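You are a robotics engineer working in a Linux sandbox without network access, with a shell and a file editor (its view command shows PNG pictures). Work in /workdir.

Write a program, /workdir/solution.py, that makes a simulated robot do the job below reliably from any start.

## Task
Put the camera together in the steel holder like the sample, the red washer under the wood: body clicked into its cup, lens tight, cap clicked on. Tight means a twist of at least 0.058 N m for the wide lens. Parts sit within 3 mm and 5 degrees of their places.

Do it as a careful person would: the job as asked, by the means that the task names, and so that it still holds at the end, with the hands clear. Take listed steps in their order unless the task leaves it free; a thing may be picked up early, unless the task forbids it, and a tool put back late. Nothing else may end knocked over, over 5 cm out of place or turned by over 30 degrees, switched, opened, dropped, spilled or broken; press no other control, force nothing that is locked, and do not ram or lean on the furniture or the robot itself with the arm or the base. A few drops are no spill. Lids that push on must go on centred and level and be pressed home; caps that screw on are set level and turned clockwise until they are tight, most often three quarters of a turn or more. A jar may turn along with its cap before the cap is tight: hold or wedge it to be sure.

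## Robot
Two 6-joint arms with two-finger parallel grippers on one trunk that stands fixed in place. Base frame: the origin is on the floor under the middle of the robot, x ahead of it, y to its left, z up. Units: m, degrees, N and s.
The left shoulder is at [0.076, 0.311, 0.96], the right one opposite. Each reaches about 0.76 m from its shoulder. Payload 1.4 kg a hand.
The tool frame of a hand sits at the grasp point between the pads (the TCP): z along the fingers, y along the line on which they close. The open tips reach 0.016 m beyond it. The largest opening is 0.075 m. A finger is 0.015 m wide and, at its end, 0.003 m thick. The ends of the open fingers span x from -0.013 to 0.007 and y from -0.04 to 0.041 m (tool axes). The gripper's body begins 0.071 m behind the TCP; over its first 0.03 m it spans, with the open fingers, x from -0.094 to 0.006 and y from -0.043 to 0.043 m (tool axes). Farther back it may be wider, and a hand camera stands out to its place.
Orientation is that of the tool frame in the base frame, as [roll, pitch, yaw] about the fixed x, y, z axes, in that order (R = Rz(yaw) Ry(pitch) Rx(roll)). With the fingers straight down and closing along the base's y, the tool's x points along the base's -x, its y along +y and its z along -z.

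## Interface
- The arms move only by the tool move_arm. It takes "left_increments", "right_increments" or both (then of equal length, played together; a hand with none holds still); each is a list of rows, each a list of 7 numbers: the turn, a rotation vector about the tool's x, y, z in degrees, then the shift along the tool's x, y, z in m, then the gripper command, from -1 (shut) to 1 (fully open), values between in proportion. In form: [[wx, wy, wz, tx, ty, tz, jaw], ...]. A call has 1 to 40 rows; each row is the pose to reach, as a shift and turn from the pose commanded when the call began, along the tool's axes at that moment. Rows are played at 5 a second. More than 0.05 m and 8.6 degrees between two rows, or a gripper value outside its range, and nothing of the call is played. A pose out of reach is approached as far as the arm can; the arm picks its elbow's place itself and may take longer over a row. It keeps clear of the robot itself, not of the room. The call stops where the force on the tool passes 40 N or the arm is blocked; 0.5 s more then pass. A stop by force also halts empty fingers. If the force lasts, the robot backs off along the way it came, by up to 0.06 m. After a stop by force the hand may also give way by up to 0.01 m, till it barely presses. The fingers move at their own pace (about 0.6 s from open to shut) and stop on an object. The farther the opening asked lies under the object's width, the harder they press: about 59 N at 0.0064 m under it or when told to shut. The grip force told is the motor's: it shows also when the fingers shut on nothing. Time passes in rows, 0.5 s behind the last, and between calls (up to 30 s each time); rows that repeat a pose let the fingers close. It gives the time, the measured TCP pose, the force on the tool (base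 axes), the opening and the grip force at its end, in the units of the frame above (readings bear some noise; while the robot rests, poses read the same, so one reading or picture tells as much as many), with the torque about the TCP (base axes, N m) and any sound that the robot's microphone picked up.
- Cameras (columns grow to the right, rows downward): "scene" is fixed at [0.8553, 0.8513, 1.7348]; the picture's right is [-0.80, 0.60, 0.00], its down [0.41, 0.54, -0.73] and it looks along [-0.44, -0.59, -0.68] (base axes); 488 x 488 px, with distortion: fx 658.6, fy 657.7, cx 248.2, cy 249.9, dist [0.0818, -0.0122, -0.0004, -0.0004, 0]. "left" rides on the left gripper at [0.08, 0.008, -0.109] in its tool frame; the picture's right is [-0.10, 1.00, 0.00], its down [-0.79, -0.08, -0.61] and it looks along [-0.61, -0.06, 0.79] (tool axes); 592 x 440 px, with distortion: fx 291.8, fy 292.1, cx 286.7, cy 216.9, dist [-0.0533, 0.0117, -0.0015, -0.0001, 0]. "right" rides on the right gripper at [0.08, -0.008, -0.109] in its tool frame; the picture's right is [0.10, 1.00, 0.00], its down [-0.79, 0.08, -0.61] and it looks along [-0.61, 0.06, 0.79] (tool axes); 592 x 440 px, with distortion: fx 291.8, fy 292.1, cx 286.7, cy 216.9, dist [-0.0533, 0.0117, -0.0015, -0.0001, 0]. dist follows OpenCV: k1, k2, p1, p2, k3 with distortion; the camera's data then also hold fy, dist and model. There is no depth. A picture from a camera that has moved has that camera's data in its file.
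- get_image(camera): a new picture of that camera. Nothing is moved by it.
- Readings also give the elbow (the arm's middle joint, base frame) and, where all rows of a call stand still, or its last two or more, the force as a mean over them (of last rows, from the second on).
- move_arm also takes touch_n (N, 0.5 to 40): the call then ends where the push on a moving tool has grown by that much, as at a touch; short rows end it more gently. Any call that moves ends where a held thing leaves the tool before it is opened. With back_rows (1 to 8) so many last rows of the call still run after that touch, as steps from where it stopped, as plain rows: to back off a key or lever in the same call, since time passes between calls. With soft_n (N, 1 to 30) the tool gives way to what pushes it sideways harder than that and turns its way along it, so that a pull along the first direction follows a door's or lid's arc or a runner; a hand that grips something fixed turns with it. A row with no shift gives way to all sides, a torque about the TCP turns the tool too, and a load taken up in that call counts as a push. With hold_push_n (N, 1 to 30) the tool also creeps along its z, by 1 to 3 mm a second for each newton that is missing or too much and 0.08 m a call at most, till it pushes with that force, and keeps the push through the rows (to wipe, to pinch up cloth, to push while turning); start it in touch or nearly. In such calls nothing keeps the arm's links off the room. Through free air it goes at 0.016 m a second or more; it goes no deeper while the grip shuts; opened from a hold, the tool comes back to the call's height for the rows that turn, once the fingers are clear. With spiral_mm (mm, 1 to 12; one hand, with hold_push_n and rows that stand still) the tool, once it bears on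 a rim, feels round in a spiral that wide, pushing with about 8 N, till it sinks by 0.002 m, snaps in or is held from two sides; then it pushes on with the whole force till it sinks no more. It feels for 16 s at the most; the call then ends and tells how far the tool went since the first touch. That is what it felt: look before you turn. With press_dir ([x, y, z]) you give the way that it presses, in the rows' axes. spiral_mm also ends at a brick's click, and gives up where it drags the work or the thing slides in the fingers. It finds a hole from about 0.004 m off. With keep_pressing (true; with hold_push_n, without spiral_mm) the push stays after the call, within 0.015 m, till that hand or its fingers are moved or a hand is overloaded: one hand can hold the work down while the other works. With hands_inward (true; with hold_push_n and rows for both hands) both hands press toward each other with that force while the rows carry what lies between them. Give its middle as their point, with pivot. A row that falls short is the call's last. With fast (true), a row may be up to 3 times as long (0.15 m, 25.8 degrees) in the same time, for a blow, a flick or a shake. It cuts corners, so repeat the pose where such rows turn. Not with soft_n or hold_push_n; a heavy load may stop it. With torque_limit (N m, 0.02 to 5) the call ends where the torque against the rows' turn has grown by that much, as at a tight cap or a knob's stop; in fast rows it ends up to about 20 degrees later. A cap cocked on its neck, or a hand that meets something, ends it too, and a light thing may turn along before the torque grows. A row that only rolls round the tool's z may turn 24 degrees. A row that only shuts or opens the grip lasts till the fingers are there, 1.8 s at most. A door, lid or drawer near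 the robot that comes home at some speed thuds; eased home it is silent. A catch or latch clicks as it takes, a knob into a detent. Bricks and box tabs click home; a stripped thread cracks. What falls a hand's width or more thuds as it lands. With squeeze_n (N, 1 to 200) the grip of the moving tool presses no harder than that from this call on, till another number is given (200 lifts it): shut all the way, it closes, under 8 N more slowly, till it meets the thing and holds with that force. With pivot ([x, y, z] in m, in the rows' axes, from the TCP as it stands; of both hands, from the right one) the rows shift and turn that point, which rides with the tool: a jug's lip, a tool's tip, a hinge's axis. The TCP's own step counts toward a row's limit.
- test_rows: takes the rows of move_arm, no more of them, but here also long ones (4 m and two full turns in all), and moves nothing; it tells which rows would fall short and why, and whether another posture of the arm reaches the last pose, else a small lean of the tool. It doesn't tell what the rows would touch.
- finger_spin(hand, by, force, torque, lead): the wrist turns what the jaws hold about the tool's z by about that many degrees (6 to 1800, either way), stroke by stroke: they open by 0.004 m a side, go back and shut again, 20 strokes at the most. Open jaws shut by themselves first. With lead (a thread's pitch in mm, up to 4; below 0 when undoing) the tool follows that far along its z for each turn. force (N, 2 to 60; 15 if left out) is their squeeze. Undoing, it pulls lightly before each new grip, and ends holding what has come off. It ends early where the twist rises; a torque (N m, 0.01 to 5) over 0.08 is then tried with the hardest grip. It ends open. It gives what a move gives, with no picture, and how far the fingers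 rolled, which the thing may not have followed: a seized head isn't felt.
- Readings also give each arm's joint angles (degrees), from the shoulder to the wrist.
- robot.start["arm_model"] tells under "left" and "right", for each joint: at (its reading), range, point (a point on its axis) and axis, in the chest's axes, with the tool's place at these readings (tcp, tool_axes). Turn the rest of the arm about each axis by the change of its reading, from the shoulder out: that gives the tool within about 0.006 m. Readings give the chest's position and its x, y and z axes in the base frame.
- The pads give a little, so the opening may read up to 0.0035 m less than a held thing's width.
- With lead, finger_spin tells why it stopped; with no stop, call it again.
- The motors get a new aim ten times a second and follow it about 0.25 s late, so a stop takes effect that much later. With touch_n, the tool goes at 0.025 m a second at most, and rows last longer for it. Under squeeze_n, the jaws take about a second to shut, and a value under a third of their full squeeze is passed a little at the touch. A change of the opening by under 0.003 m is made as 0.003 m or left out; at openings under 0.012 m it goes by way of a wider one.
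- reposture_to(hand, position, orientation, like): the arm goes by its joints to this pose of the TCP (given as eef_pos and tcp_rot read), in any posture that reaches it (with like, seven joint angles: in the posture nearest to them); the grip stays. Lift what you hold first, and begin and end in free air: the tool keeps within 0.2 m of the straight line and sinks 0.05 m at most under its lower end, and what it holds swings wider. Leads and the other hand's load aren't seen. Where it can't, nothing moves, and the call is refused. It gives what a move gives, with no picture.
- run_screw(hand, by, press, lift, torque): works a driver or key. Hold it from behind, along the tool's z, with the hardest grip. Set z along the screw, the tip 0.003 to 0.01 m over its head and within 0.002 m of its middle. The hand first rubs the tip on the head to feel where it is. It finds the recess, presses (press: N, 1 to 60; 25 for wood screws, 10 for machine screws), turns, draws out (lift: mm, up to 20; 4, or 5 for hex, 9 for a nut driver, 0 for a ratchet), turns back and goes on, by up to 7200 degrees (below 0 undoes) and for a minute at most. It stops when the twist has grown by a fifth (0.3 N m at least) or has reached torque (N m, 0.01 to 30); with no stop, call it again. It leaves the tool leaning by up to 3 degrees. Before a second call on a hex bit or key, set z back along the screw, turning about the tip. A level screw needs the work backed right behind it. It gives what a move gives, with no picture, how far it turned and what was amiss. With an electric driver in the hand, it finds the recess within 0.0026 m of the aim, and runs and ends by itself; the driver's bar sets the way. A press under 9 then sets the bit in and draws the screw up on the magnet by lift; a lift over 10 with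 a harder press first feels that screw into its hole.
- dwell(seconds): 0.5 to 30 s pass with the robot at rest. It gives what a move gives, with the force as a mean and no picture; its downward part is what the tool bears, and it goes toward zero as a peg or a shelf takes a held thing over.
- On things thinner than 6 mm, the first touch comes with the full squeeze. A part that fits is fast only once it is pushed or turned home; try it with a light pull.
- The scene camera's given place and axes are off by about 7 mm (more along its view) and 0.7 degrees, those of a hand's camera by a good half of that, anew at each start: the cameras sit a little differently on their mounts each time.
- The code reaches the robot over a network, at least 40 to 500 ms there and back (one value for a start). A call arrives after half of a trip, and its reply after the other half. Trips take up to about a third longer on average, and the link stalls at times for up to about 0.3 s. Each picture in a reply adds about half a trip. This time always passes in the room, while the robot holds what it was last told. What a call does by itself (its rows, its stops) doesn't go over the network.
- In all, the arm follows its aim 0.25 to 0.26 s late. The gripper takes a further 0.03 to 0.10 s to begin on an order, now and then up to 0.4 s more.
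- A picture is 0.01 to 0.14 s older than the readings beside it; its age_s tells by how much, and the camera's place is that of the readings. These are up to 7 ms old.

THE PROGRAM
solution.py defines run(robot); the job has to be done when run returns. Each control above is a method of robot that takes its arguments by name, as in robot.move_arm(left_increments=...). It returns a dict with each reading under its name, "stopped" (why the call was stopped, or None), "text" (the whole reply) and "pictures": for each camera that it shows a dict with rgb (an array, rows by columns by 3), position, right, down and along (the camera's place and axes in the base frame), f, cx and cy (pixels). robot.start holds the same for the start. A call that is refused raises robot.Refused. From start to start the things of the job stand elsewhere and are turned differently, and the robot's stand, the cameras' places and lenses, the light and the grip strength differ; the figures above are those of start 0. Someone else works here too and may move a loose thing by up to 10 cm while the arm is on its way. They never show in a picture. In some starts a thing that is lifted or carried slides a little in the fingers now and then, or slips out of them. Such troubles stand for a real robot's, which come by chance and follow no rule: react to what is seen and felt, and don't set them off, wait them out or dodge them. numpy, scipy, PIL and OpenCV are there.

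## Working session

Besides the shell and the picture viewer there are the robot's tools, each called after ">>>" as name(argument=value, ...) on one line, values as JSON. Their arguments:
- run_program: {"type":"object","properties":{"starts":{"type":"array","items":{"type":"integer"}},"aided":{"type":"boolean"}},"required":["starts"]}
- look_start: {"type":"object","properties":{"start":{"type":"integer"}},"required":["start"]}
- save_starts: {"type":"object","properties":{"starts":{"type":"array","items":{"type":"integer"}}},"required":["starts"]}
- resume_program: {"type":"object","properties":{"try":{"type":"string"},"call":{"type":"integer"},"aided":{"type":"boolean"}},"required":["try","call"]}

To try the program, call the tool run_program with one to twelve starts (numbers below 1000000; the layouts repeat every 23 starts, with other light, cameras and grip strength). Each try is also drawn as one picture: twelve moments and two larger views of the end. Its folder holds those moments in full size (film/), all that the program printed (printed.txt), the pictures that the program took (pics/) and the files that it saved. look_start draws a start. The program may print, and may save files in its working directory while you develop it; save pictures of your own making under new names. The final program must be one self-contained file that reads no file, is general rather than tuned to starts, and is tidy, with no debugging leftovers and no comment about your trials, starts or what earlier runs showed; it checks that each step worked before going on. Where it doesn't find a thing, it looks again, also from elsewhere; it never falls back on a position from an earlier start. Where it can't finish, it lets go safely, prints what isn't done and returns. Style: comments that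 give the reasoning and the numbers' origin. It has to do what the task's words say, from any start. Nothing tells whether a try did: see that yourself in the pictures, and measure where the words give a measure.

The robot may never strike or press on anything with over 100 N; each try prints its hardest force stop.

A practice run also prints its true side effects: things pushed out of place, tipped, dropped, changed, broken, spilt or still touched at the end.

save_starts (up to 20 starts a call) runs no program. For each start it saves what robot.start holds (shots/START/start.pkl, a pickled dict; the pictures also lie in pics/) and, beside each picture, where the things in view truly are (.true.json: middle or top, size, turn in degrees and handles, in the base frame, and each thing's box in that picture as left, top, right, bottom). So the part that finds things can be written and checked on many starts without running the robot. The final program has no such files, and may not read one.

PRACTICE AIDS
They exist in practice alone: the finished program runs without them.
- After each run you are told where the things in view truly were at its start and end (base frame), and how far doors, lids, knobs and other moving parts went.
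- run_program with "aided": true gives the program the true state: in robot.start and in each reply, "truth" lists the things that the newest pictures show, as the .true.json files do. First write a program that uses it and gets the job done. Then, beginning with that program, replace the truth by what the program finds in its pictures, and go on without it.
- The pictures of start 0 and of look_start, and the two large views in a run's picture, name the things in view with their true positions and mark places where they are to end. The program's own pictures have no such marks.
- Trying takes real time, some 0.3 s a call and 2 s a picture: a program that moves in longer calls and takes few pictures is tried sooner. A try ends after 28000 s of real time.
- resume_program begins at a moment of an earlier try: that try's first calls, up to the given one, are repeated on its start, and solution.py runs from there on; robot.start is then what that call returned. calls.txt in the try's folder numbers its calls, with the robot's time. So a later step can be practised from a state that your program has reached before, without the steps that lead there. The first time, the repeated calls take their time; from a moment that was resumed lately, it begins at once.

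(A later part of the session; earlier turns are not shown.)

```bash
cd /workdir; cat src/c_arm.py
```

```text
# ---------------------------------------------------------------- the arms
# Joints here are: base turn, shoulder, elbow, wrist pitch, wrist swing, roll (degrees). Link sizes and ranges
# are those of robot.start["arm_model"]. The elbow's lower limit is raised to where the arm is straight.

SIDES = {"left": 1, "right": -1}
UPPER_ARM, FOREARM, WRIST_LINK = 0.264, np.array([0.245, 0, 0.06]), 0.074
TCP_FROM_WRIST = np.array([0.044, 0, 0.1663])
STRAIGHT_ELBOW = np.arctan2(FOREARM[2], FOREARM[0]) / DEG
JOINT_RANGE = np.array([(-110, 110), (-88, 118), (STRAIGHT_ELBOW, 175), (-88, 88), (-88, 88), (-118, 118)])
DOWN = np.diag([-1.0, 1, -1])
OPEN = 0.075


def spins(axis, degrees):
    """Rotation matrices about one coordinate axis, for any array of angles."""
    angle = np.asarray(degrees, float) * DEG
    out = np.zeros(angle.shape + (3, 3))
    i, j = (axis + 1) % 3, (axis + 2) % 3
    out[..., axis, axis] = 1
    out[..., i, i] = out[..., j, j] = np.cos(angle)
    out[..., j, i], out[..., i, j] = np.sin(angle), -np.sin(angle)
    return out


def leaning(towards, lean):
    """Tool axes with the fingers lifted by lean from straight down towards a heading, closing level."""
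    return spins(2, towards) @ spins(1, -np.asarray(lean)) @ DOWN


def chain(base, joints):
    """The tool's pose, and a point and the direction of each joint's axis, for any array of postures."""
    q1, q2, q3, q4, q5, q6 = np.moveaxis(np.asarray(joints, float), -1, 0)
    plane = spins(2, q1)
    shoulder = base + 0.02 * plane[..., 0]
    elbow = shoulder + UPPER_ARM * (plane @ spins(1, q2))[..., 2]
    wrist = elbow + plane @ spins(1, q2 + q3 - 90) @ FOREARM
    pitched = plane @ spins(1, q2 + q3 + q4 - 180)
    cross = wrist - WRIST_LINK * pitched[..., 2]
    axes = pitched @ spins(0, q5) @ spins(2, q6) @ DOWN
    points = np.stack([shoulder - 0.02 * plane[..., 0], shoulder, elbow, wrist, cross, cross], -2)
    lines = np.stack([plane[..., 2]] + 3 * [plane[..., 1]] + [pitched[..., 0], -axes[..., 2]], -2)
    return pose(cross + axes @ TCP_FROM_WRIST, axes), points, lines


def joint_rates(base, joints):
    """The tool's twist (6 rows) for one degree of each joint (6 columns)."""
    tool, points, lines = chain(base, joints)
    return np.vstack([np.cross(lines, tool[:3, 3] - points).T, lines.T]) * DEG


def solve_joints(base, tools):
    """The elbow-up posture for any array of tool poses; a pose out of reach gives a straight elbow."""
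    cross = tools[..., :3, 3] - tools[..., :3, :3] @ TCP_FROM_WRIST - base
    q1 = np.arctan2(cross[..., 1], cross[..., 0]) / DEG
    wrist = spins(2, -q1) @ tools[..., :3, :3] @ DOWN
    pitch = np.arctan2(wrist[..., 0, 2], wrist[..., 2, 2])
    out = np.hypot(cross[..., 0], cross[..., 1]) - 0.02 + WRIST_LINK * np.sin(pitch)
    up = cross[..., 2] + WRIST_LINK * np.cos(pitch)
    fore = np.linalg.norm(FOREARM)
    bend = np.arccos(np.clip((out ** 2 + up ** 2 - UPPER_ARM ** 2 - fore ** 2) / (2 * UPPER_ARM * fore), -1, 1))
    q2 = (np.arctan2(out, up) - np.arctan2(fore * np.sin(bend), UPPER_ARM + fore * np.cos(bend))) / DEG
    q3 = bend / DEG + STRAIGHT_ELBOW
    return np.stack([q1, q2, q3, pitch / DEG + 180 - q2 - q3, -np.arcsin(np.clip(wrist[..., 1, 2], -1, 1)) / DEG,
                     np.arctan2(wrist[..., 1, 0], wrist[..., 1, 1]) / DEG], -1)


def leeway(joints):
    """Degrees to the nearest joint limit. Near straight, the elbow's degrees buy little reach and count less."""
    room = np.minimum(joints - JOINT_RANGE[:, 0], JOINT_RANGE[:, 1] - joints)
    room[..., 2] = 0.7 * (room[..., 2] - 14)
    return room.min(-1)


def strides(tools):
    """Shift (m) and turn (degrees) from each pose of a row of poses to the next."""
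    turns = Rotation.from_matrix(tools[1:, :3, :3] @ tools[:-1, :3, :3].transpose(0, 2, 1)).magnitude() / DEG
    return np.linalg.norm(np.diff(tools[:, :3, 3], axis=0), axis=1), turns


class Lost(Exception):
    """A step didn't work out; the hand has to get clear and begin it anew."""


class Stuck(Exception):
    """The job can't be carried on."""


class Arm:
    """Drives one arm in joint space. Friction keeps each joint at rest within a band round its command, so the
    command leads by the band's edge in the direction of travel; the edges are learnt from every move."""

    # Command less reading (degrees) at which a joint just moves down (first row) or up (second row).
    BAND = np.array([(-0.3, -1.2, -0.5, -0.45, -0.37, -0.4), (0.3, 0.8, 0.42, 0.35, 0.37, 0.4)])
    # N m per degree, from pressing on the table: 80 N m/rad at the three large joints, 14 at the wrist.
    STIFFNESS = np.array([80, 80, 80, 14, 14, 14]) * DEG
    # The base joint's gear has this much play (degrees) to either side, which its reading doesn't show.
    PLAY = 0.165

    def __init__(self, robot, side):
        self.robot, self.side = robot, side
        self.base = np.array(robot.start["chest position"]) + [0.06, 0.3 * SIDES[side], 0]
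        self.band, self.lag, self.joints = self.BAND.copy(), 0.0, None
        self.opening, self.load, self.reports = OPEN, 0.0, []
        self.take(robot.start)
        self.command, self.adrift = self.read, True

    def take(self, reply):
        side = self.side
        self.read = pose(reply[side + "_eef_pos"],
                         Rotation.from_euler("xyz", reply[side + "_tcp_rot"], degrees=True).as_matrix())
        # Angles are rounded to 0.1 degree and the TCP to 0.1 mm; together they fix the joints to about 0.02 degree.
        turn_, shoulder, _, elbow, pitch, swing, roll = reply[side + "_joint angles"]
        rough = np.array([-SIDES[side] * turn_, shoulder, elbow, pitch, SIDES[side] * (swing - 90), SIDES[side] * roll])
        weights = np.r_[np.full(3, 0.7 / MM), np.full(3, 0.7 / DEG)]
        rates = weights[:, None] * joint_rates(self.base, rough)
        error = weights * twist_between(chain(self.base, rough)[0], self.read)
        before, self.joints = self.joints, rough + np.linalg.solve(rates.T @ rates + np.eye(6), rates.T @ error)
        if before is not None:
            self.lag = np.clip(self.lag + self.joints[0] - before[0], -self.PLAY, self.PLAY)
        self.width, self.squeeze = reply[side + "_width"], reply[side + "_gripper_force"]
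        self.twist = reply[side + "_wrist_torque"][2]
        self.reports += [line for line in reply["text"].split("\n") if line.startswith("heard") or "out of reach" in line]

    def send(self, poses, **options):
        """One call through the commanded poses. Gives the reason if it was stopped or fell short."""
        steps = inverse(self.command) @ poses
        jaw = np.full(len(steps), np.clip(2 * self.opening / OPEN - 1, -1, 1))
        rows = np.c_[turn_of(steps[:, :3, :3]) / DEG, steps[:, :3, 3], jaw].round(7)
        try:
            reply = self.robot.move_arm(**{self.side + "_increments": rows.tolist()}, **options)
        except self.robot.Refused as refusal:
            return f"refused: {refusal}"
        self.take(reply)
        stopped = reply["stopped"] or ("out of reach" if "out of reach" in reply["text"] else None)
        # After a stop the command is about the measured pose, but only a jump makes it exactly known again.
        self.command, self.adrift = (self.read, True) if stopped else (poses[-1], self.adrift)
        return stopped

    def play(self, postures, **options):
        """Where leads reverse, a step may be too long for one row (0.05 m, 8.6 degrees) and is divided."""
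        postures = np.vstack([solve_joints(self.base, self.command), postures])
        shifts, turns = strides(chain(self.base, postures)[0])
        pieces = np.maximum(shifts / 0.047, turns / 8.2).astype(int) + 1
        rows = np.vstack([np.linspace(a, b, n + 1)[1:] for a, b, n in zip(postures, postures[1:], pieces)])
        return self.send(chain(self.base, rows[:40])[0], **options) or (self.play(rows[40:], **options) if len(rows) > 40 else None)

    def jump(self, joints):
        """Goes to a posture by the robot's own means, which also fixes the command in absolute terms. Where
        the robot declines that, the command merely stays a little uncertain."""
        goal = chain(self.base, joints)[0]
        angles = Rotation.from_matrix(goal[:3, :3]).as_euler("xyz", degrees=True)
        try:
            reply = self.robot.reposture_to(hand=self.side, position=goal[:3, 3].tolist(), orientation=angles.tolist())
        except self.robot.Refused:
            return
        self.take(reply)
        self.command, self.adrift = (self.read, True) if reply["stopped"] else (goal, False)

    def follow(self, way, pace, **options):
        """Moves through a list of postures, easing in and out, at most pace m a row (1 degree counts as 5 mm)."""
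        way = np.vstack([self.joints, way])
        shifts, turns = strides(chain(self.base, way)[0])
        run = np.r_[0, np.cumsum(np.maximum(shifts, 5 * MM * turns) + 1e-7)]
        # A cosine profile peaks at 1.57 times its mean. Of a call's 40 rows, 30 are left for the way itself.
        count = int(np.ceil(1.57 * run[-1] / pace)) + 2
        marks = np.linspace(0, run[-1], count // 30 + 2)
        for start, end in zip(marks, marks[1:]):
            share = (1 - np.cos(np.linspace(0, np.pi, count // (len(marks) - 1) + 2)[1:])) / 2
            part = np.stack([np.interp(start + (end - start) * share, run, column) for column in way.T], 1)
            stopped = self.lead_through(part, **options)
            if stopped:
                return stopped
        return None

    def lead_through(self, way, **options):
        steps = np.diff(np.vstack([self.joints, way]), axis=0)
        moving = np.abs(steps).sum(0) > 0.04
        # The first row takes up the slack, so that all joints set off together. Idle joints rest mid-band,
        # and so do all once they have arrived: there they neither creep nor lean on anything.
        steps, way = steps[[0, *range(len(way)), -1, -1, -1]], np.vstack([self.joints, way, way[[-1, -1, -1]]])
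        leads = np.where(moving, np.where(steps > 0, self.band[1], self.band[0]), self.band.mean(0))
        leads[-1] = self.band.mean(0)
        stopped = self.play(way + leads + self.bend(self.load * UP), **options)
        self.missed = moving, (steps[-1] > 0).astype(int), way[-1] - self.joints
        return stopped

    def bend(self, force):
        """The lead at which the tool exerts a force (base axes)."""
        return joint_rates(self.base, self.joints)[:3].T @ force / DEG / self.STIFFNESS

    def press(self, force):
        """Presses straight down, briefly: the soft joints need a lead of 8 mm a newton, and a lead of over 0.1 m
        that lasts is taken for a blocked arm."""
        rest = self.joints + self.band.mean(0)
        return self.play([rest + self.bend(-share * force * UP) for share in np.array([1, 2, 3, 3, 2, 1, 0, 0]) / 3])

    def learn_band(self):
        """After a move through free air, what a joint has missed its goal by is partly chance and partly an
        error in the band's edge. A change of load shifts both edges alike, so the other edge follows a little.
        The elbow and the wrist's pitch scatter most, and so are slowest to be believed."""
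        moving, upward, missed = self.missed
        for j in np.flatnonzero(moving):
            error = np.clip(missed[j], -0.4, 0.4) * (0.1 if j in (2, 3) else 0.25)
            self.band[upward[j], j] += error
            self.band[1 - upward[j], j] += error / 3
        self.band += 0.02 * (self.BAND - self.band)

    def set_fingers(self, opening, **options):
        """Opens or shuts, and waits until the fingers are there or press on something."""
        self.opening = opening
        for _ in range(3):
            self.send(np.array([self.command] * 2), **options)
            if abs(self.width - opening) < 2 * MM or (self.squeeze > 2 and opening < self.width):
                break
```

```bash
cd /workdir; cat src/d_world.py
```

```text
# ---------------------------------------------------------------- where everything is

def spread_of(shift, turn_degrees):
    """Covariance of a twist from its standard deviations in mm and degrees (one for all axes, or three)."""
    return np.diag(np.r_[np.ones(3) * shift * MM, np.ones(3) * turn_degrees * DEG] ** 2)


def about_point(rates, offset):
    """The same twists, taken about a point at offset from their origin."""
    return np.vstack([rates[:3] - cross_matrix(offset) @ rates[3:], rates[3:]])


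def best_fit(fits):
    return max(fits, key=lambda fit: fit.score, default=SimpleNamespace(score=0))


class World:
    """One Kalman filter over the arms' errors, the cameras' mounts and the poses of all things. Each camera or
    thing hangs on a parent (None for the room), so that a part follows the hand or the holder that bears it."""

    # An arm's errors: six joint offsets and six passing joint errors (degrees), the wrist's droop when the hand
    # is level (degrees), a factor on the base joint's play, and a shift of the whole arm (m).
    ARM_MEAN = np.r_[0, -0.6, 0.3, 1.2, 0, 0, np.zeros(6), 0.8, 1, 0, 0, -2 * MM]
    PASSING = np.array([0.08, 0.1, 0.12, 0.2, 0.2, 0.2])
    ARM_SPREAD = np.r_[0.5, 0.8, 1.0, 2.7, 1.8, 2.0, PASSING, 0.3, 0.4, np.full(3, 4 * MM)]
    # What one picture can't be trusted below, however many edge points agree: the shapes aren't exact.
    FLOOR = spread_of(0.15, 0.15)

    def __init__(self, robot, arms):
        self.robot, self.arms = robot, arms
        self.slot, size = {}, 0
        for name in [*arms, "scene", *(side + " camera" for side in arms), *SHAPES]:
            length = len(self.ARM_MEAN) if name in arms else 6
            self.slot[name], size = slice(size, size + length), size + length
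        self.cov = np.zeros((size, size))
        self.state, self.parent, self.known_joints, self.whites = {}, {}, {}, {}
        # The hand's poses at which a step with the present part has failed, and its name if it has fallen.
        self.mishaps, self.fallen = [], None
        # Where missing parts were last, or seem to be.
        self.leads = {}
        for side, arm in arms.items():
            # The joint offsets leave the TCP about true in the rest posture, which ties the shift to them.
            tie = np.eye(len(self.ARM_MEAN))
            tie[-3:, :6] = -joint_rates(arm.base, [0, 5, 95, 80, 0, 0])[:3]
            self.state[side] = tie @ self.ARM_MEAN
            self.cov[self.slot[side], self.slot[side]] = tie * self.ARM_SPREAD ** 2 @ tie.T
            self.known_joints[side] = arm.joints
            mount = inverse(arm.read) @ Picture(robot.start["pictures"][side]).read
            self.put(side + " camera", side, mount, spread_of(4.5, 0.3), local=True)
        self.put("scene", None, Picture(robot.start["pictures"]["scene"]).read, spread_of(8, 0.7))

    def put(self, name, parent, where, spread, local=False):
        """Starts a thing afresh at a pose; spread is its covariance on the parent, in the parent's axes."""
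        self.state[name] = where if local else inverse(self.pose(parent)) @ where
        self.parent[name] = parent
        self.cov[self.slot[name]] = self.cov[:, self.slot[name]] = 0
        self.doubt(name, spread)

    def doubt(self, name, spread):
        self.cov[self.slot[name], self.slot[name]] += spread

    def forget(self, name):
        self.state.pop(name, None)

    def lose(self, name):
        self.leads[name] = self.pose(name)[:3, 3] * [1, 1, 0] + BOARD_HEIGHT * UP
        self.forget(name)

    def things(self):
        return [name for name in SHAPES if name in self.state]

    def built(self):
        """The parts that sit in the holder."""
        return [name for name in SEATS if name in self.state and self.parent[name] == BEARERS[name]]

    def scene(self, without=()):
        poses = {name: self.pose(name) for name in self.things() if name not in without}
        return [(name, solid, where @ solid.frame) for name, where in poses.items() for solid in SHAPES[name]]

    def joint_errors(self, side, joints):
        """The matrix that turns an arm's errors into true less read joint angles."""
        mix = np.hstack([np.eye(6), np.eye(6), np.zeros((6, 5))])
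        mix[3, 12] = -np.sin((joints[1:4].sum() - 180) * DEG) * np.cos(joints[4] * DEG)
        mix[0, 13] = -self.arms[side].lag
        return mix

    def tool(self, side, joints):
        """Where the tool truly is at these joint readings."""
        errors = self.state[side]
        return chain(self.arms[side].base + errors[-3:], joints + self.joint_errors(side, joints) @ errors)[0]

    def postures(self, side, tools):
        """The joint readings at which the tool truly has these poses."""
        errors = self.state[side]
        true = solve_joints(self.arms[side].base + errors[-3:], tools)
        joints = true - errors[:6] - errors[6:12]
        joints[..., 3] += errors[12] * np.sin((joints[..., 1:4].sum(-1) - 180) * DEG) * np.cos(joints[..., 4] * DEG)
        joints[..., 0] += errors[13] * self.arms[side].lag
        return joints

    def pose(self, name):
        if name is None:
            return np.eye(4)
        if name in self.arms:
            return self.tool(name, self.arms[name].joints)
        return self.pose(self.parent[name]) @ self.state[name]

    def rates(self, name):
        """The twist of a thing in the room for each of the filter's errors."""
        out = np.zeros((6, len(self.cov)))
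        if name in self.arms:
            # Taken at the readings: rates that followed the estimate would feign knowledge of an arm at rest.
            arm = self.arms[name]
            out[:, self.slot[name]] = joint_rates(arm.base, arm.joints) @ self.joint_errors(name, arm.joints)
            out[:3, self.slot[name]][:, -3:] = np.eye(3)
        elif name is not None:
            axes = self.pose(self.parent[name])[:3, :3]
            out = about_point(self.rates(self.parent[name]), axes @ self.state[name][:3, 3])
            out[:, self.slot[name]] += np.kron(np.eye(2), axes)
        return out

    def relative_rates(self, name, other):
        return self.rates(name) - about_point(self.rates(other), self.pose(name)[:3, 3] - self.pose(other)[:3, 3])

    def corrected(self, state, errors):
        return {name: value + errors[self.slot[name]] if name in self.arms else twisted(value, errors[self.slot[name]])
                for name, value in state.items()}

    def confine(self, name, other, point, axis, play):
        """Takes it as measured that a point of a thing lies within play of the other's middle, along one of its axes."""
        here, frame = self.pose(name), self.pose(other)
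        lever = here[:3, :3] @ point
        row = frame[:3, axis] @ about_point(self.relative_rates(name, other), lever)[:3]
        gain = self.cov @ row / (row @ self.cov @ row + play ** 2 / 3)
        self.state = self.corrected(self.state, -gain * (frame[:3, axis] @ (here[:3, 3] + lever - frame[:3, 3])))
        self.cov = self.cov - np.outer(gain, row @ self.cov)

    def catch_up(self, side):
        """The passing joint errors fade into new ones as the joints move, within some ten degrees."""
        moved = np.abs(self.arms[side].joints - self.known_joints[side])
        self.known_joints[side] = self.arms[side].joints
        kept = np.exp(-(moved + 0.3 * moved.max()) / 10)
        rows = np.arange(len(self.cov))[self.slot[side]][6:12]
        self.state[side] = self.state[side] * np.r_[np.ones(6), kept, np.ones(5)]
        self.cov[rows] *= kept[:, None]
        self.cov[:, rows] *= kept
        self.cov[rows, rows] += (1 - kept ** 2) * self.PASSING ** 2

    def picture(self, camera, data=None):
        """A new picture of "scene", "left" or "right"; it may be fitted as long as that arm hasn't moved."""
        picture = Picture(data or self.robot.get_image(camera=camera)["pictures"][camera])
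        picture.camera = camera + " camera" if camera in self.arms else camera
        if camera in self.arms:
            for side in self.arms:
                self.catch_up(side)
            self.hide_grippers(picture)
        return picture

    def hide_grippers(self, picture):
        back = inverse(self.pose(picture.camera))
        picture.hidden = np.maximum(*(gripper_mask(picture, back @ self.pose(side), arm.width, side == self.parent[picture.camera])
                                      for side, arm in self.arms.items()))

    def outline(self, picture, names):
        camera = self.pose(picture.camera)
        if names[0] in self.arms:
            return FingerOutline(picture, camera, names[0], self.pose(names[0]), self.arms[names[0]].width)
        # Little shows of a part in the other hand, so its edges are sampled more closely.
        across = self.parent[names[0]] in self.arms and self.parent[names[0]] != self.parent[picture.camera]
        return Outline(picture, camera, self.scene(), names, 2.0 if across else 3.5)

    def twist_rates(self, picture, outline, names):
        """Pixel shifts of the outline for the twists of the things against the camera: [point, axis, twist]."""
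        rates = pixel_rates(picture, self.pose(picture.camera), outline.points)
        out = np.zeros((len(rates), 2, 6 * len(names)))
        for i, name in enumerate(names):
            own = outline.owner == name
            lever = outline.points[own] - self.pose(name)[:3, 3]
            out[own, :, 6 * i:6 * i + 6] = np.concatenate([rates[own], np.cross(lever[:, None], rates[own])], 2)
        return out

    def trials(self, picture, names, tries=3):
        """A few fits of some things' outlines to a picture, not yet adopted; none if they are out of sight."""
        outline = self.outline(picture, names)
        if len(outline.points) < 9:
            return []
        link = np.vstack([self.relative_rates(name, picture.camera) for name in names])
        spread = link @ self.cov @ link.T + np.kron(np.eye(len(names)), self.FLOOR)
        starts, stride = likely_twists(picture, outline, self.twist_rates(picture, outline, names), spread, tries)
        if names[0] in SEATS:
            # A part's distance shows only in its apparent size, which errs alike in picture after picture.
            ray = self.pose(names[0])[:3, 3] - self.pose(picture.camera)[:3, 3]
            spread[:3, :3] += np.outer(ray, ray) * (1.5 * MM / np.ptp(HULLS[names[0]], axis=0).max()) ** 2
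        prior = np.linalg.inv(spread)
        gain = self.cov @ link.T @ prior
        kept, fits = self.state, []
        for twist in starts:
            for sigma in [s for s in (6.0, 4.0, 2.5) if s < 1.3 * stride] + [1.5, 0.9, 0.7]:
                drawn = link @ gain @ twist
                self.state = self.corrected(kept, gain @ twist)
                outline = self.outline(picture, names)
                if len(outline.points) < 9:
                    break
                rates = np.einsum("ni,nim->nm", outline.normals, self.twist_rates(picture, outline, names))
                offsets, weights = outline.search(picture, int(2.5 * sigma + 1))
                for _ in range(3):
                    target, trust = matched(offsets, weights, rates @ (twist - drawn), sigma)
                    # Neighbouring points err alike, so each counts with twice its own scatter.
                    weighted = rates.T * trust / (2 * sigma) ** 2
                    twist = np.linalg.solve(prior + weighted @ rates, weighted @ (target + rates @ drawn))
            else:
                learnt = spread - np.linalg.inv(prior + weighted @ rates)
                fits.append(SimpleNamespace(score=trust.sum() / (len(trust) + 10) - 0.002 * twist @ prior @ twist,
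                                            state=self.corrected(kept, gain @ twist), cov=self.cov - gain @ learnt @ gain.T,
                                            owner=outline.owner, trust=trust, outline=outline))
        self.state = kept
        return fits

    def adopt(self, fit):
        self.state, self.cov = fit.state, (fit.cov + fit.cov.T) / 2

    def fit(self, picture, names, least=0.3):
        """Fits things to a picture and adopts the result if enough of their outline lies on edges."""
        fit = best_fit(self.trials(picture, names))
        if fit.score > least:
            self.adopt(fit)
        return fit.score > least
```

```bash
cd /workdir; cat src/e_find.py
```

```text
# ---------------------------------------------------------------- finding things

def find_board(world, picture):
    """Looks for the white board on the brown table, anywhere in front of the robot. True if it is found."""
    cell, corner = 4 * MM, np.array([0.1, -0.75])
    x, y = np.meshgrid(corner[0] + cell * np.arange(225), corner[1] + cell * np.arange(375), indexing="ij")
    local = carry(inverse(world.pose(picture.camera)), np.c_[x.ravel(), y.ravel(), np.full(x.size, BOARD_HEIGHT)])
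    colour = picture.sample(picture.project(local).reshape(*x.shape, 2))
    # Red less blue, over brightness: about 0 on the board and 0.6 on the table.
    brown = np.clip(colour[..., 1] / (colour[..., 0] + 20) / 0.2 - 1.2, -1, 1) * picture.shows(local).reshape(x.shape)
    u, v = np.meshgrid(*2 * [cell * np.arange(-88, 89)], indexing="ij")
    seeds = []
    for yaw in range(-21, 22, 3):
        inside = np.abs(np.stack([u, v], -1) @ about_z(yaw)[:2, :2]) - SHAPES["board"][0].high[:2]
        rim = np.sign(inside.max(-1)) * (np.abs(inside.max(-1)) < 16 * MM)
        match = cv2.matchTemplate(brown.astype(np.float32), rim.astype(np.float32), cv2.TM_CCORR)
        at = corner + cell * (np.array(np.unravel_index(match.argmax(), match.shape)) + 88)
        seeds.append((match.max(), pose([*at, BOARD_HEIGHT], about_z(yaw))))
    world.put("board", None, max(seeds, key=lambda seed: seed[0])[1], spread_of([20, 20, 1], [0.1, 0.1, 2.5]))
    for name, (x, y) in FIXTURES.items():
        world.put(name, "board", pose([x * MM, y * MM, 0]), spread_of([2, 2, 0.1], [0.05, 0.05, 1]), local=True)
    if world.fit(picture, ["board", *FIXTURES], 0.35):
        return True
    for name in ("board", *FIXTURES):
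        world.forget(name)
    return False


def take_bearings(world, picture):
    """Corrects the camera's pose by the board and what stands on it. Half of the holder's outline or more lies on
    edges as a rule; with under a third someone may have moved it, and it is looked for within 0.1 m."""
    stack = ["holder", *world.built()]
    fit = best_fit(world.trials(picture, ["board", "sample", *stack]))
    support = fit.trust[np.isin(fit.owner, stack)] if fit.score else []
    if len(support) > 100 and support.mean() < 0.33:
        world.fit(picture, ["board", "sample"])
        state, cov, fits = world.state, world.cov, []
        for x, y in itertools.product(np.linspace(-0.1, 0.1, 9), repeat=2):
            world.state, world.cov = dict(state), cov.copy()
            world.put("holder", "board", shifted(state["holder"], [x, y, 0]), spread_of([13, 13, 0.1], [0.05, 0.05, 12]), local=True)
            fits += world.trials(picture, stack, 1)
        world.state, world.cov = state, cov
        if best_fit(fits).score > 0.45:
            world.adopt(best_fit(fits))
    elif fit.score > 0.3:
        world.adopt(fit)


# The paints' colours against the board's white, as logarithms of brightness, red over blue and green over both:
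# mean and scatter of pixels sampled from hand and scene pictures under several lights.
TINTS = {"dark": [(-1.5, 0, -0.03), (0.38, 0.2, 0.1)], "white": [(-0.25, -0.02, 0), (0.33, 0.12, 0.05)],
         "table": [(-0.55, 0.64, 0.04), (0.3, 0.14, 0.045)], "wood": [(-1.1, 0.78, -0.045), (0.33, 0.15, 0.045)],
         "blue": [(-0.85, -1.15, -0.08), (0.5, 0.33, 0.12)], "red": [(-1.1, 1.4, -0.6), (0.5, 0.35, 0.2)],
         "brass": [(-0.45, 1.2, 0.32), (0.6, 0.3, 0.13)]}
# Paints of known things that could pass for a part's paint, in the shade at least.
LOOKALIKES = {"dark": ("dark", "black", "steel"), "wood": ("wood", "pale"), "brass": ("brass", "pale"),
              "blue": ("blue",), "red": ("red",)}

# How far a first match may be off (mm, degrees), for a part that lies level and for one tipped over an edge.
LYING, TIPPED = spread_of([4, 4, 0.5], [1, 1, 10]), spread_of([4, 4, 2], [6, 6, 10])
# The ways a part may be tipped: not at all, or by up to 32 degrees to any side.
TILTS = np.array([np.eye(3)] + [turn(about_z(axis)[:, 0] * angle * DEG) for angle in range(2, 33, 2) for axis in range(0, 360, 15)])
# From beyond this (m) the smaller parts are under 20 px wide, too few to tell how they lie.
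SIGHT = 0.45


def paint_shares(world, picture):
    """For each paint, how likely each pixel is to show it."""
    if picture.shares is None:
        camera, scene = world.pose(picture.camera), world.scene()
        points = carry(world.pose("board"), [(x, y, 0) for x in np.arange(-0.11, 0.12, 0.01) for y in np.arange(-0.28, 0.29, 0.01)])
        points = points[picture.shows(carry(inverse(camera), points))]
        bare = [scene[i][1].paint == "white" for i in cast(scene, camera[:3, 3], unit(points - camera[:3, 3]))[1]]
        if sum(bare) > 40 or picture.camera not in world.whites:
            u, v = np.round(picture.project(carry(inverse(camera), points[bare]))).astype(int).T
            colours = picture.rgb[v, u] if sum(bare) > 40 else picture.rgb.reshape(-1, 3)
            world.whites[picture.camera] = np.median(colours[colours.sum(1) >= np.median(colours.sum(1))], axis=0)
        smooth = cv2.GaussianBlur(picture.rgb.astype(np.float32), (0, 0), 0.9)
        tint = (np.log((smooth + 8) / (world.whites[picture.camera] + 8)) @ OPPONENT.T).astype(np.float32)
        # Black holes count as dark, and glare as white.
        tint[..., 0] = np.clip(tint[..., 0], -1.6, 0)
        odds = {paint: np.exp(-0.5 * (((tint - np.float32(mean)) / np.float32(scatter)) ** 2).sum(2)) / float(np.prod(scatter))
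                for paint, (mean, scatter) in TINTS.items()}
        total = sum(odds.values()) + 0.02
        picture.shares = {paint: value / total for paint, value in odds.items()}
    return picture.shares


def likeness(world, picture, name):
    """How well the colours bear out a part's pose: the share of its paint where it should show, less the share
    close around it. Also gives how much of the part is in sight, and how much of its surroundings."""
    camera, paint = world.pose(picture.camera), SHAPES[name][0].paint
    local = carry(inverse(camera) @ world.pose(name), HULLS[name])
    if not picture.shows(local).any() or local[:, 2].min() < 0.02:
        return 0, 0, 0
    low, high = picture.project(local).min(0), picture.project(local).max(0)
    step = max(np.sqrt(np.prod(high - low)) / 36, 1)
    pixels = np.stack(np.meshgrid(*[np.arange(a - 5 * step, b + 5 * step, step) for a, b in zip(low, high)]), -1)
    local, shape, scene = picture.rays(pixels.reshape(-1, 2)), pixels.shape[:2], world.scene()
    rays, shown = local @ camera[:3, :3].T, picture.shows(local).reshape(shape)
    whole = (cast([entry for entry in scene if entry[0] == name], camera[:3, 3], rays)[1] >= 0).reshape(shape)
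    first = cast(scene, camera[:3, 3], rays)[1].reshape(shape)
    seen = shown & (np.array([entry[0] for entry in scene] + [""])[first] == name)
    paints = np.array([entry[1].paint for entry in scene] + ["table"])[first]
    near, far = (cv2.dilate(whole.astype(np.uint8), np.ones((size, size), np.uint8)) > 0 for size in (3, 9))
    inside, around = seen & (paints != "steel"), shown & far & ~near & ~np.isin(paints, LOOKALIKES[paint])
    shares = paint_shares(world, picture)
    own = picture.sample(pixels, shares[paint])
    # Wood where the board should be gives away the wood's own hole, which looks much like the lens.
    odd = np.maximum(own, picture.sample(pixels, shares["wood"]) * (paints == "white"))
    fit = own[inside].sum() / (inside.sum() + 3) - odd[around].sum() / (around.sum() + 3)
    return fit, seen.sum() / (whole.sum() + 1), shown[far & ~near].sum() / ((far & ~near).sum() + 1)


def judged(world, picture, name, tries=2):
    """A part's fit to a picture, not yet adopted, with the sum of what edges and colours say for it as its worth:
    1.2 to 1.7 for a part in plain view, and under 0.9 for most false matches."""
    fits, before = world.trials(picture, [name], tries), world.state
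    for fit in fits:
        world.state = fit.state
        colour, fit.in_sight, fit.framed = likeness(world, picture, name)
        fit.worth = fit.score + colour
    world.state = before
    return max(fits, key=lambda fit: fit.worth, default=SimpleNamespace(worth=0, score=0, in_sight=0, framed=0))


def best_of(world, picture, name, parent, starts, whole):
    """Tries a part at some poses on a parent, each with its spread and a bonus, and gives the best match.
    With whole, a part that is cut off by the picture's edge or the gripper counts less: it could be any length."""
    best = SimpleNamespace(worth=0)
    for where, spread, bonus in starts:
        world.put(name, parent, where, spread, local=True)
        fit = judged(world, picture, name)
        worth = fit.worth + bonus - whole * (2 * max(0.9 - fit.framed, 0) + max(0.7 - fit.in_sight, 0))
        if fit.score and worth > best.worth:
            best = SimpleNamespace(worth=worth, where=fit.state[name], spread=spread)
        world.forget(name)
    return best


def surface(scene, points, side):
    """Heights of the topmost (side 1) or lowest (side -1) face on the plumb lines through some points."""
    eye = points.mean(0) + side * 10 * UP
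    rays = unit(points - eye)
    return eye[2] + rays[:, 2] * cast(scene, eye, rays)[0]


def settled(name, guess, eye, scene):
    """How a part that seems to lie level on the board at guess may truly rest on the scene (all in the board's
    frame): at some height on the line of sight, tilted so that its middle is lowest. Near the bound between two
    ways, 6 mm aside, both are given."""
    hull = carry(guess, HULLS[name])
    middle, foot = hull.mean(0), hull.mean(0) * [1, 1, 0]
    x, y = np.meshgrid(*(np.arange(low, high, 2.5 * MM) for low, high in zip(hull.min(0)[:2], hull.max(0)[:2])))
    points = np.c_[x.ravel(), y.ravel(), np.zeros(x.size)]
    points[:, 2] = surface([(name, solid, guess @ solid.frame) for solid in SHAPES[name]], points, -1)
    points = points[np.isfinite(points[:, 2])] - foot
    rises, ways = points @ TILTS[:, 2].T, []
    for aside, height in itertools.product([(0, 0, 0), (1, 0, 0), (-1, 0, 0), (0, 1, 0), (0, -1, 0)], np.arange(-8, 44, 4) * MM):
        place = foot + (eye - middle) * height / (eye - middle)[2] + 6 * MM * np.array(aside)
        floor = np.maximum(surface(scene, (points + place) * [1, 1, 0], 1), TABLE_HEIGHT - BOARD_HEIGHT)
        heights = (floor[:, None] - rises).max(0)
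        best = np.argmin(heights + middle[2] * TILTS[:, 2, 2] + 0.3 * MM * TILTS[:, 2, :2].any(1))
        # At the steepest tilt it would slide off whatever it leans on.
        if abs(heights[best] - height) < 2.1 * MM and TILTS[best, 2, 2] > np.cos(31 * DEG):
            way = pose([*place[:2], heights[best]], TILTS[best]) @ shifted(guess, -foot)
            if all(angle_between(way[2, :3], other[2, :3]) > 9 or abs(way[2, 3] - other[2, 3]) > 5 * MM for other in ways):
                ways.append(way)
    return ways


def guesses(world, picture, name):
    """Poses on the board (best first) at which a part's silhouette covers a patch of its paint."""
    paint, board = SHAPES[name][0].paint, world.pose("board")
    view = inverse(world.pose(picture.camera)) @ board
    eye = inverse(view)[:3, 3]

    def silhouette(canvas, point_sets, corner=0):
        for points in point_sets:
            if (carry(view, points)[:, 2] > 0.02).all():
                pixels = picture.project(carry(view, points)) - corner
                cv2.fillConvexPoly(canvas, cv2.convexHull(np.round(8 * pixels).astype(np.int32)), 1, shift=3)
        return canvas

    def spot(pixel, height):
        ray = picture.rays(pixel)[0] @ view[:3, :3]
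        return eye + ray * (height - eye[2]) / min(ray[2], -0.05)

    known = [carry(inverse(board) @ frame, solid.hull) for _, solid, frame in world.scene([name]) if solid.paint in LOOKALIKES[paint]]
    blind = cv2.dilate(silhouette(picture.hidden.copy(), known), np.ones((5, 5), np.uint8)) > 0
    evidence = np.where(blind, 0, 2 * paint_shares(world, picture)[paint] - 1).astype(np.float32)
    patches = cv2.morphologyEx((evidence > 0).astype(np.uint8), cv2.MORPH_OPEN, np.ones((3, 3), np.uint8))
    _, _, boxes, middles = cv2.connectedComponentsWithStats(patches)
    found, reach = [], np.linalg.norm(np.ptp(HULLS[name], axis=0))
    for (x, y, width, height, area), middle in zip(boxes[1:], middles[1:]):
        place = spot(middle, 10 * MM)
        scale = picture.focal[0] / np.linalg.norm(place - eye)
        # Parts lie on the board or, when moved or let fall, up to some 12 cm beside it.
        if (np.abs(place[:2]) > [0.25, 0.43]).any() or area < 0.04 * (reach * scale) ** 2 or np.linalg.norm(place - eye) > SIGHT:
            continue
        size = int(reach * scale * 0.8) + 6
        window = np.pad(evidence, size)[y:y + height + 2 * size + 1, x:x + width + 2 * size + 1]
        for rest, cost in resting_poses(name):
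            centre = carry(rest, HULLS[name]).mean(0)
            where = shifted(rest, spot(middle, centre[2]) - centre)
            inside = silhouette(np.zeros((2 * size + 1,) * 2, np.uint8),
                                [carry(where @ solid.frame, solid.hull) for solid in SHAPES[name]], middle - size)
            around = cv2.dilate(inside, np.ones((2 * int(3 * MM * scale) + 3,) * 2, np.uint8)) - inside
            match = cv2.matchTemplate(window, np.float32(inside / (inside.sum() + 1) - around / (around.sum() + 1)), cv2.TM_CCORR)
            best = np.array(np.unravel_index(match.argmax(), match.shape))[::-1] + [x, y]
            found.append((match.max() / 2 - 0.02 * cost, shifted(rest, spot(best, centre[2]) - centre)))
    return [where for match, where in sorted(found, key=lambda f: -f[0]) if match > 0.25]


def best_match(world, picture, name):
    back, starts, tried = inverse(world.pose("board")), [], []
    eye = (back @ world.pose(picture.camera))[:3, 3]
    # Only a part that has fallen can lie on other things than the board and the table.
    under = [(owner, solid, back @ frame) for owner, solid, frame in world.scene([name]) if name == world.fallen or solid.paint == "white"]
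    for guess in guesses(world, picture, name):
        hull = carry(guess, HULLS[name])
        if len(tried) < 4 and all(np.linalg.norm(hull[:, None] - other, axis=2).min(1).max() > 9 * MM for other in tried):
            tried.append(hull)
            for where in settled(name, guess, eye, under):
                level = where[2, :3] @ guess[2, :3] > 0.9999
                starts.append((where, LYING if level else TIPPED, 0.05 * level))
            # One view can't tell a ring on its post from one lying just behind it, which the post rules out.
            if name in POSTS and np.linalg.norm(guess[:2, 3] - np.array(POSTS[name]) * MM) < 25 * MM:
                starts.append((pose(np.array([*POSTS[name], POST_HEIGHT]) * MM), spread_of([1.5, 1.5, 0.5], [1, 1, 1]), 0.3))
    return best_of(world, picture, name, "board", starts, whole=True)


def search(world, picture, names, least):
    """Looks for loose parts in a picture and adds those found to the world. The dark parts resemble each other,
    so the best match is always taken first, and its pixels are then spoken for."""
    missing, best = list(names), {}
    while missing:
        best.update({name: best_match(world, picture, name) for name in missing if name not in best})
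        name = max(missing, key=lambda n: best[n].worth)
        if best[name].worth < least:
            world.leads.update({name: carry(world.pose("board"), best[name].where[:3, 3]) for name in missing if best[name].worth > 0.7})
            return
        world.put(name, "board", best[name].where, best[name].spread, local=True)
        if world.fit(picture, [name]) and name == "cup":
            orient_cup(world, picture)
        missing.remove(name)
        best = {other: match for other, match in best.items()
                if name != "wood" and SHAPES[other][0].paint != SHAPES[name][0].paint}


def refresh(world, picture, name):
    """Corrects a loose part by a picture and gives the match's worth. The part may have been moved, and from afar
    a standing cup can pass for a lying one, so a middling fit has to hold its own against a fresh search."""
    world.doubt(name, spread_of([1.2, 1.2, 0.2], [0.6, 0.6, 1.5]))
    fit, state, cov = judged(world, picture, name), dict(world.state), world.cov.copy()
    if fit.worth < 1.35:
        least = max(fit.worth + 0.2, 1.15)
        world.forget(name)
        search(world, picture, [name], least)
        if name in world.state:
            return least
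        world.state, world.cov = state, cov
    if fit.worth > 0.75:
        world.adopt(fit)
        if name == "cup":
            orient_cup(world, picture)
    return fit.worth


def review(world, picture, names, least=1.15):
    """Corrects the loose parts that are in plain view, and looks anew for those that aren't where they were."""
    for name in [name for name in names if name in world.state]:
        near = np.linalg.norm((world.pose(name) - world.pose(picture.camera))[:3, 3]) < SIGHT
        if near and likeness(world, picture, name)[1] > 0.7 and refresh(world, picture, name) < 0.7:
            world.lose(name)
    search(world, picture, [name for name in names if name not in world.state], least)


def orient_cup(world, picture):
    """The cup's outline is the same both ways round, but its three white rings lie nearer to its closed end.
    Each ring that shows adds up to 0.1 in favour of one way."""
    view = inverse(world.pose(picture.camera)) @ world.pose("cup")
    angles = (heading(inverse(view)[:3, 3]) + np.arange(-50, 51, 5)) * DEG
    heights, radius, length = np.arange(0, 35.6, 0.25), SHAPES["cup"][0].r, SHAPES["cup"][0].high[2] / MM
    points = carry(view, [(radius * np.cos(a), radius * np.sin(a), z * MM) for z in heights for a in angles])
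    bright = np.log(picture.sample(picture.project(points).reshape(len(heights), -1, 2))[..., 0] + 8)
    ridge = bright - np.maximum(np.roll(bright, 7, 0), np.roll(bright, -7, 0))
    shown = picture.shows(points).reshape(ridge.shape)
    ridge = np.clip((ridge * shown).sum(1) / (shown.sum(1) + 1), 0, 0.1)
    same, other = (max(np.interp(rings + shift, heights, ridge).sum() for shift in np.arange(-1.5, 1.6, 0.25))
                   for rings in (CUP_RINGS, length - CUP_RINGS))
    if other > same + 0.1:
        world.state["cup"] = world.state["cup"] @ pose([0, 0, length * MM], about_y(180))
```

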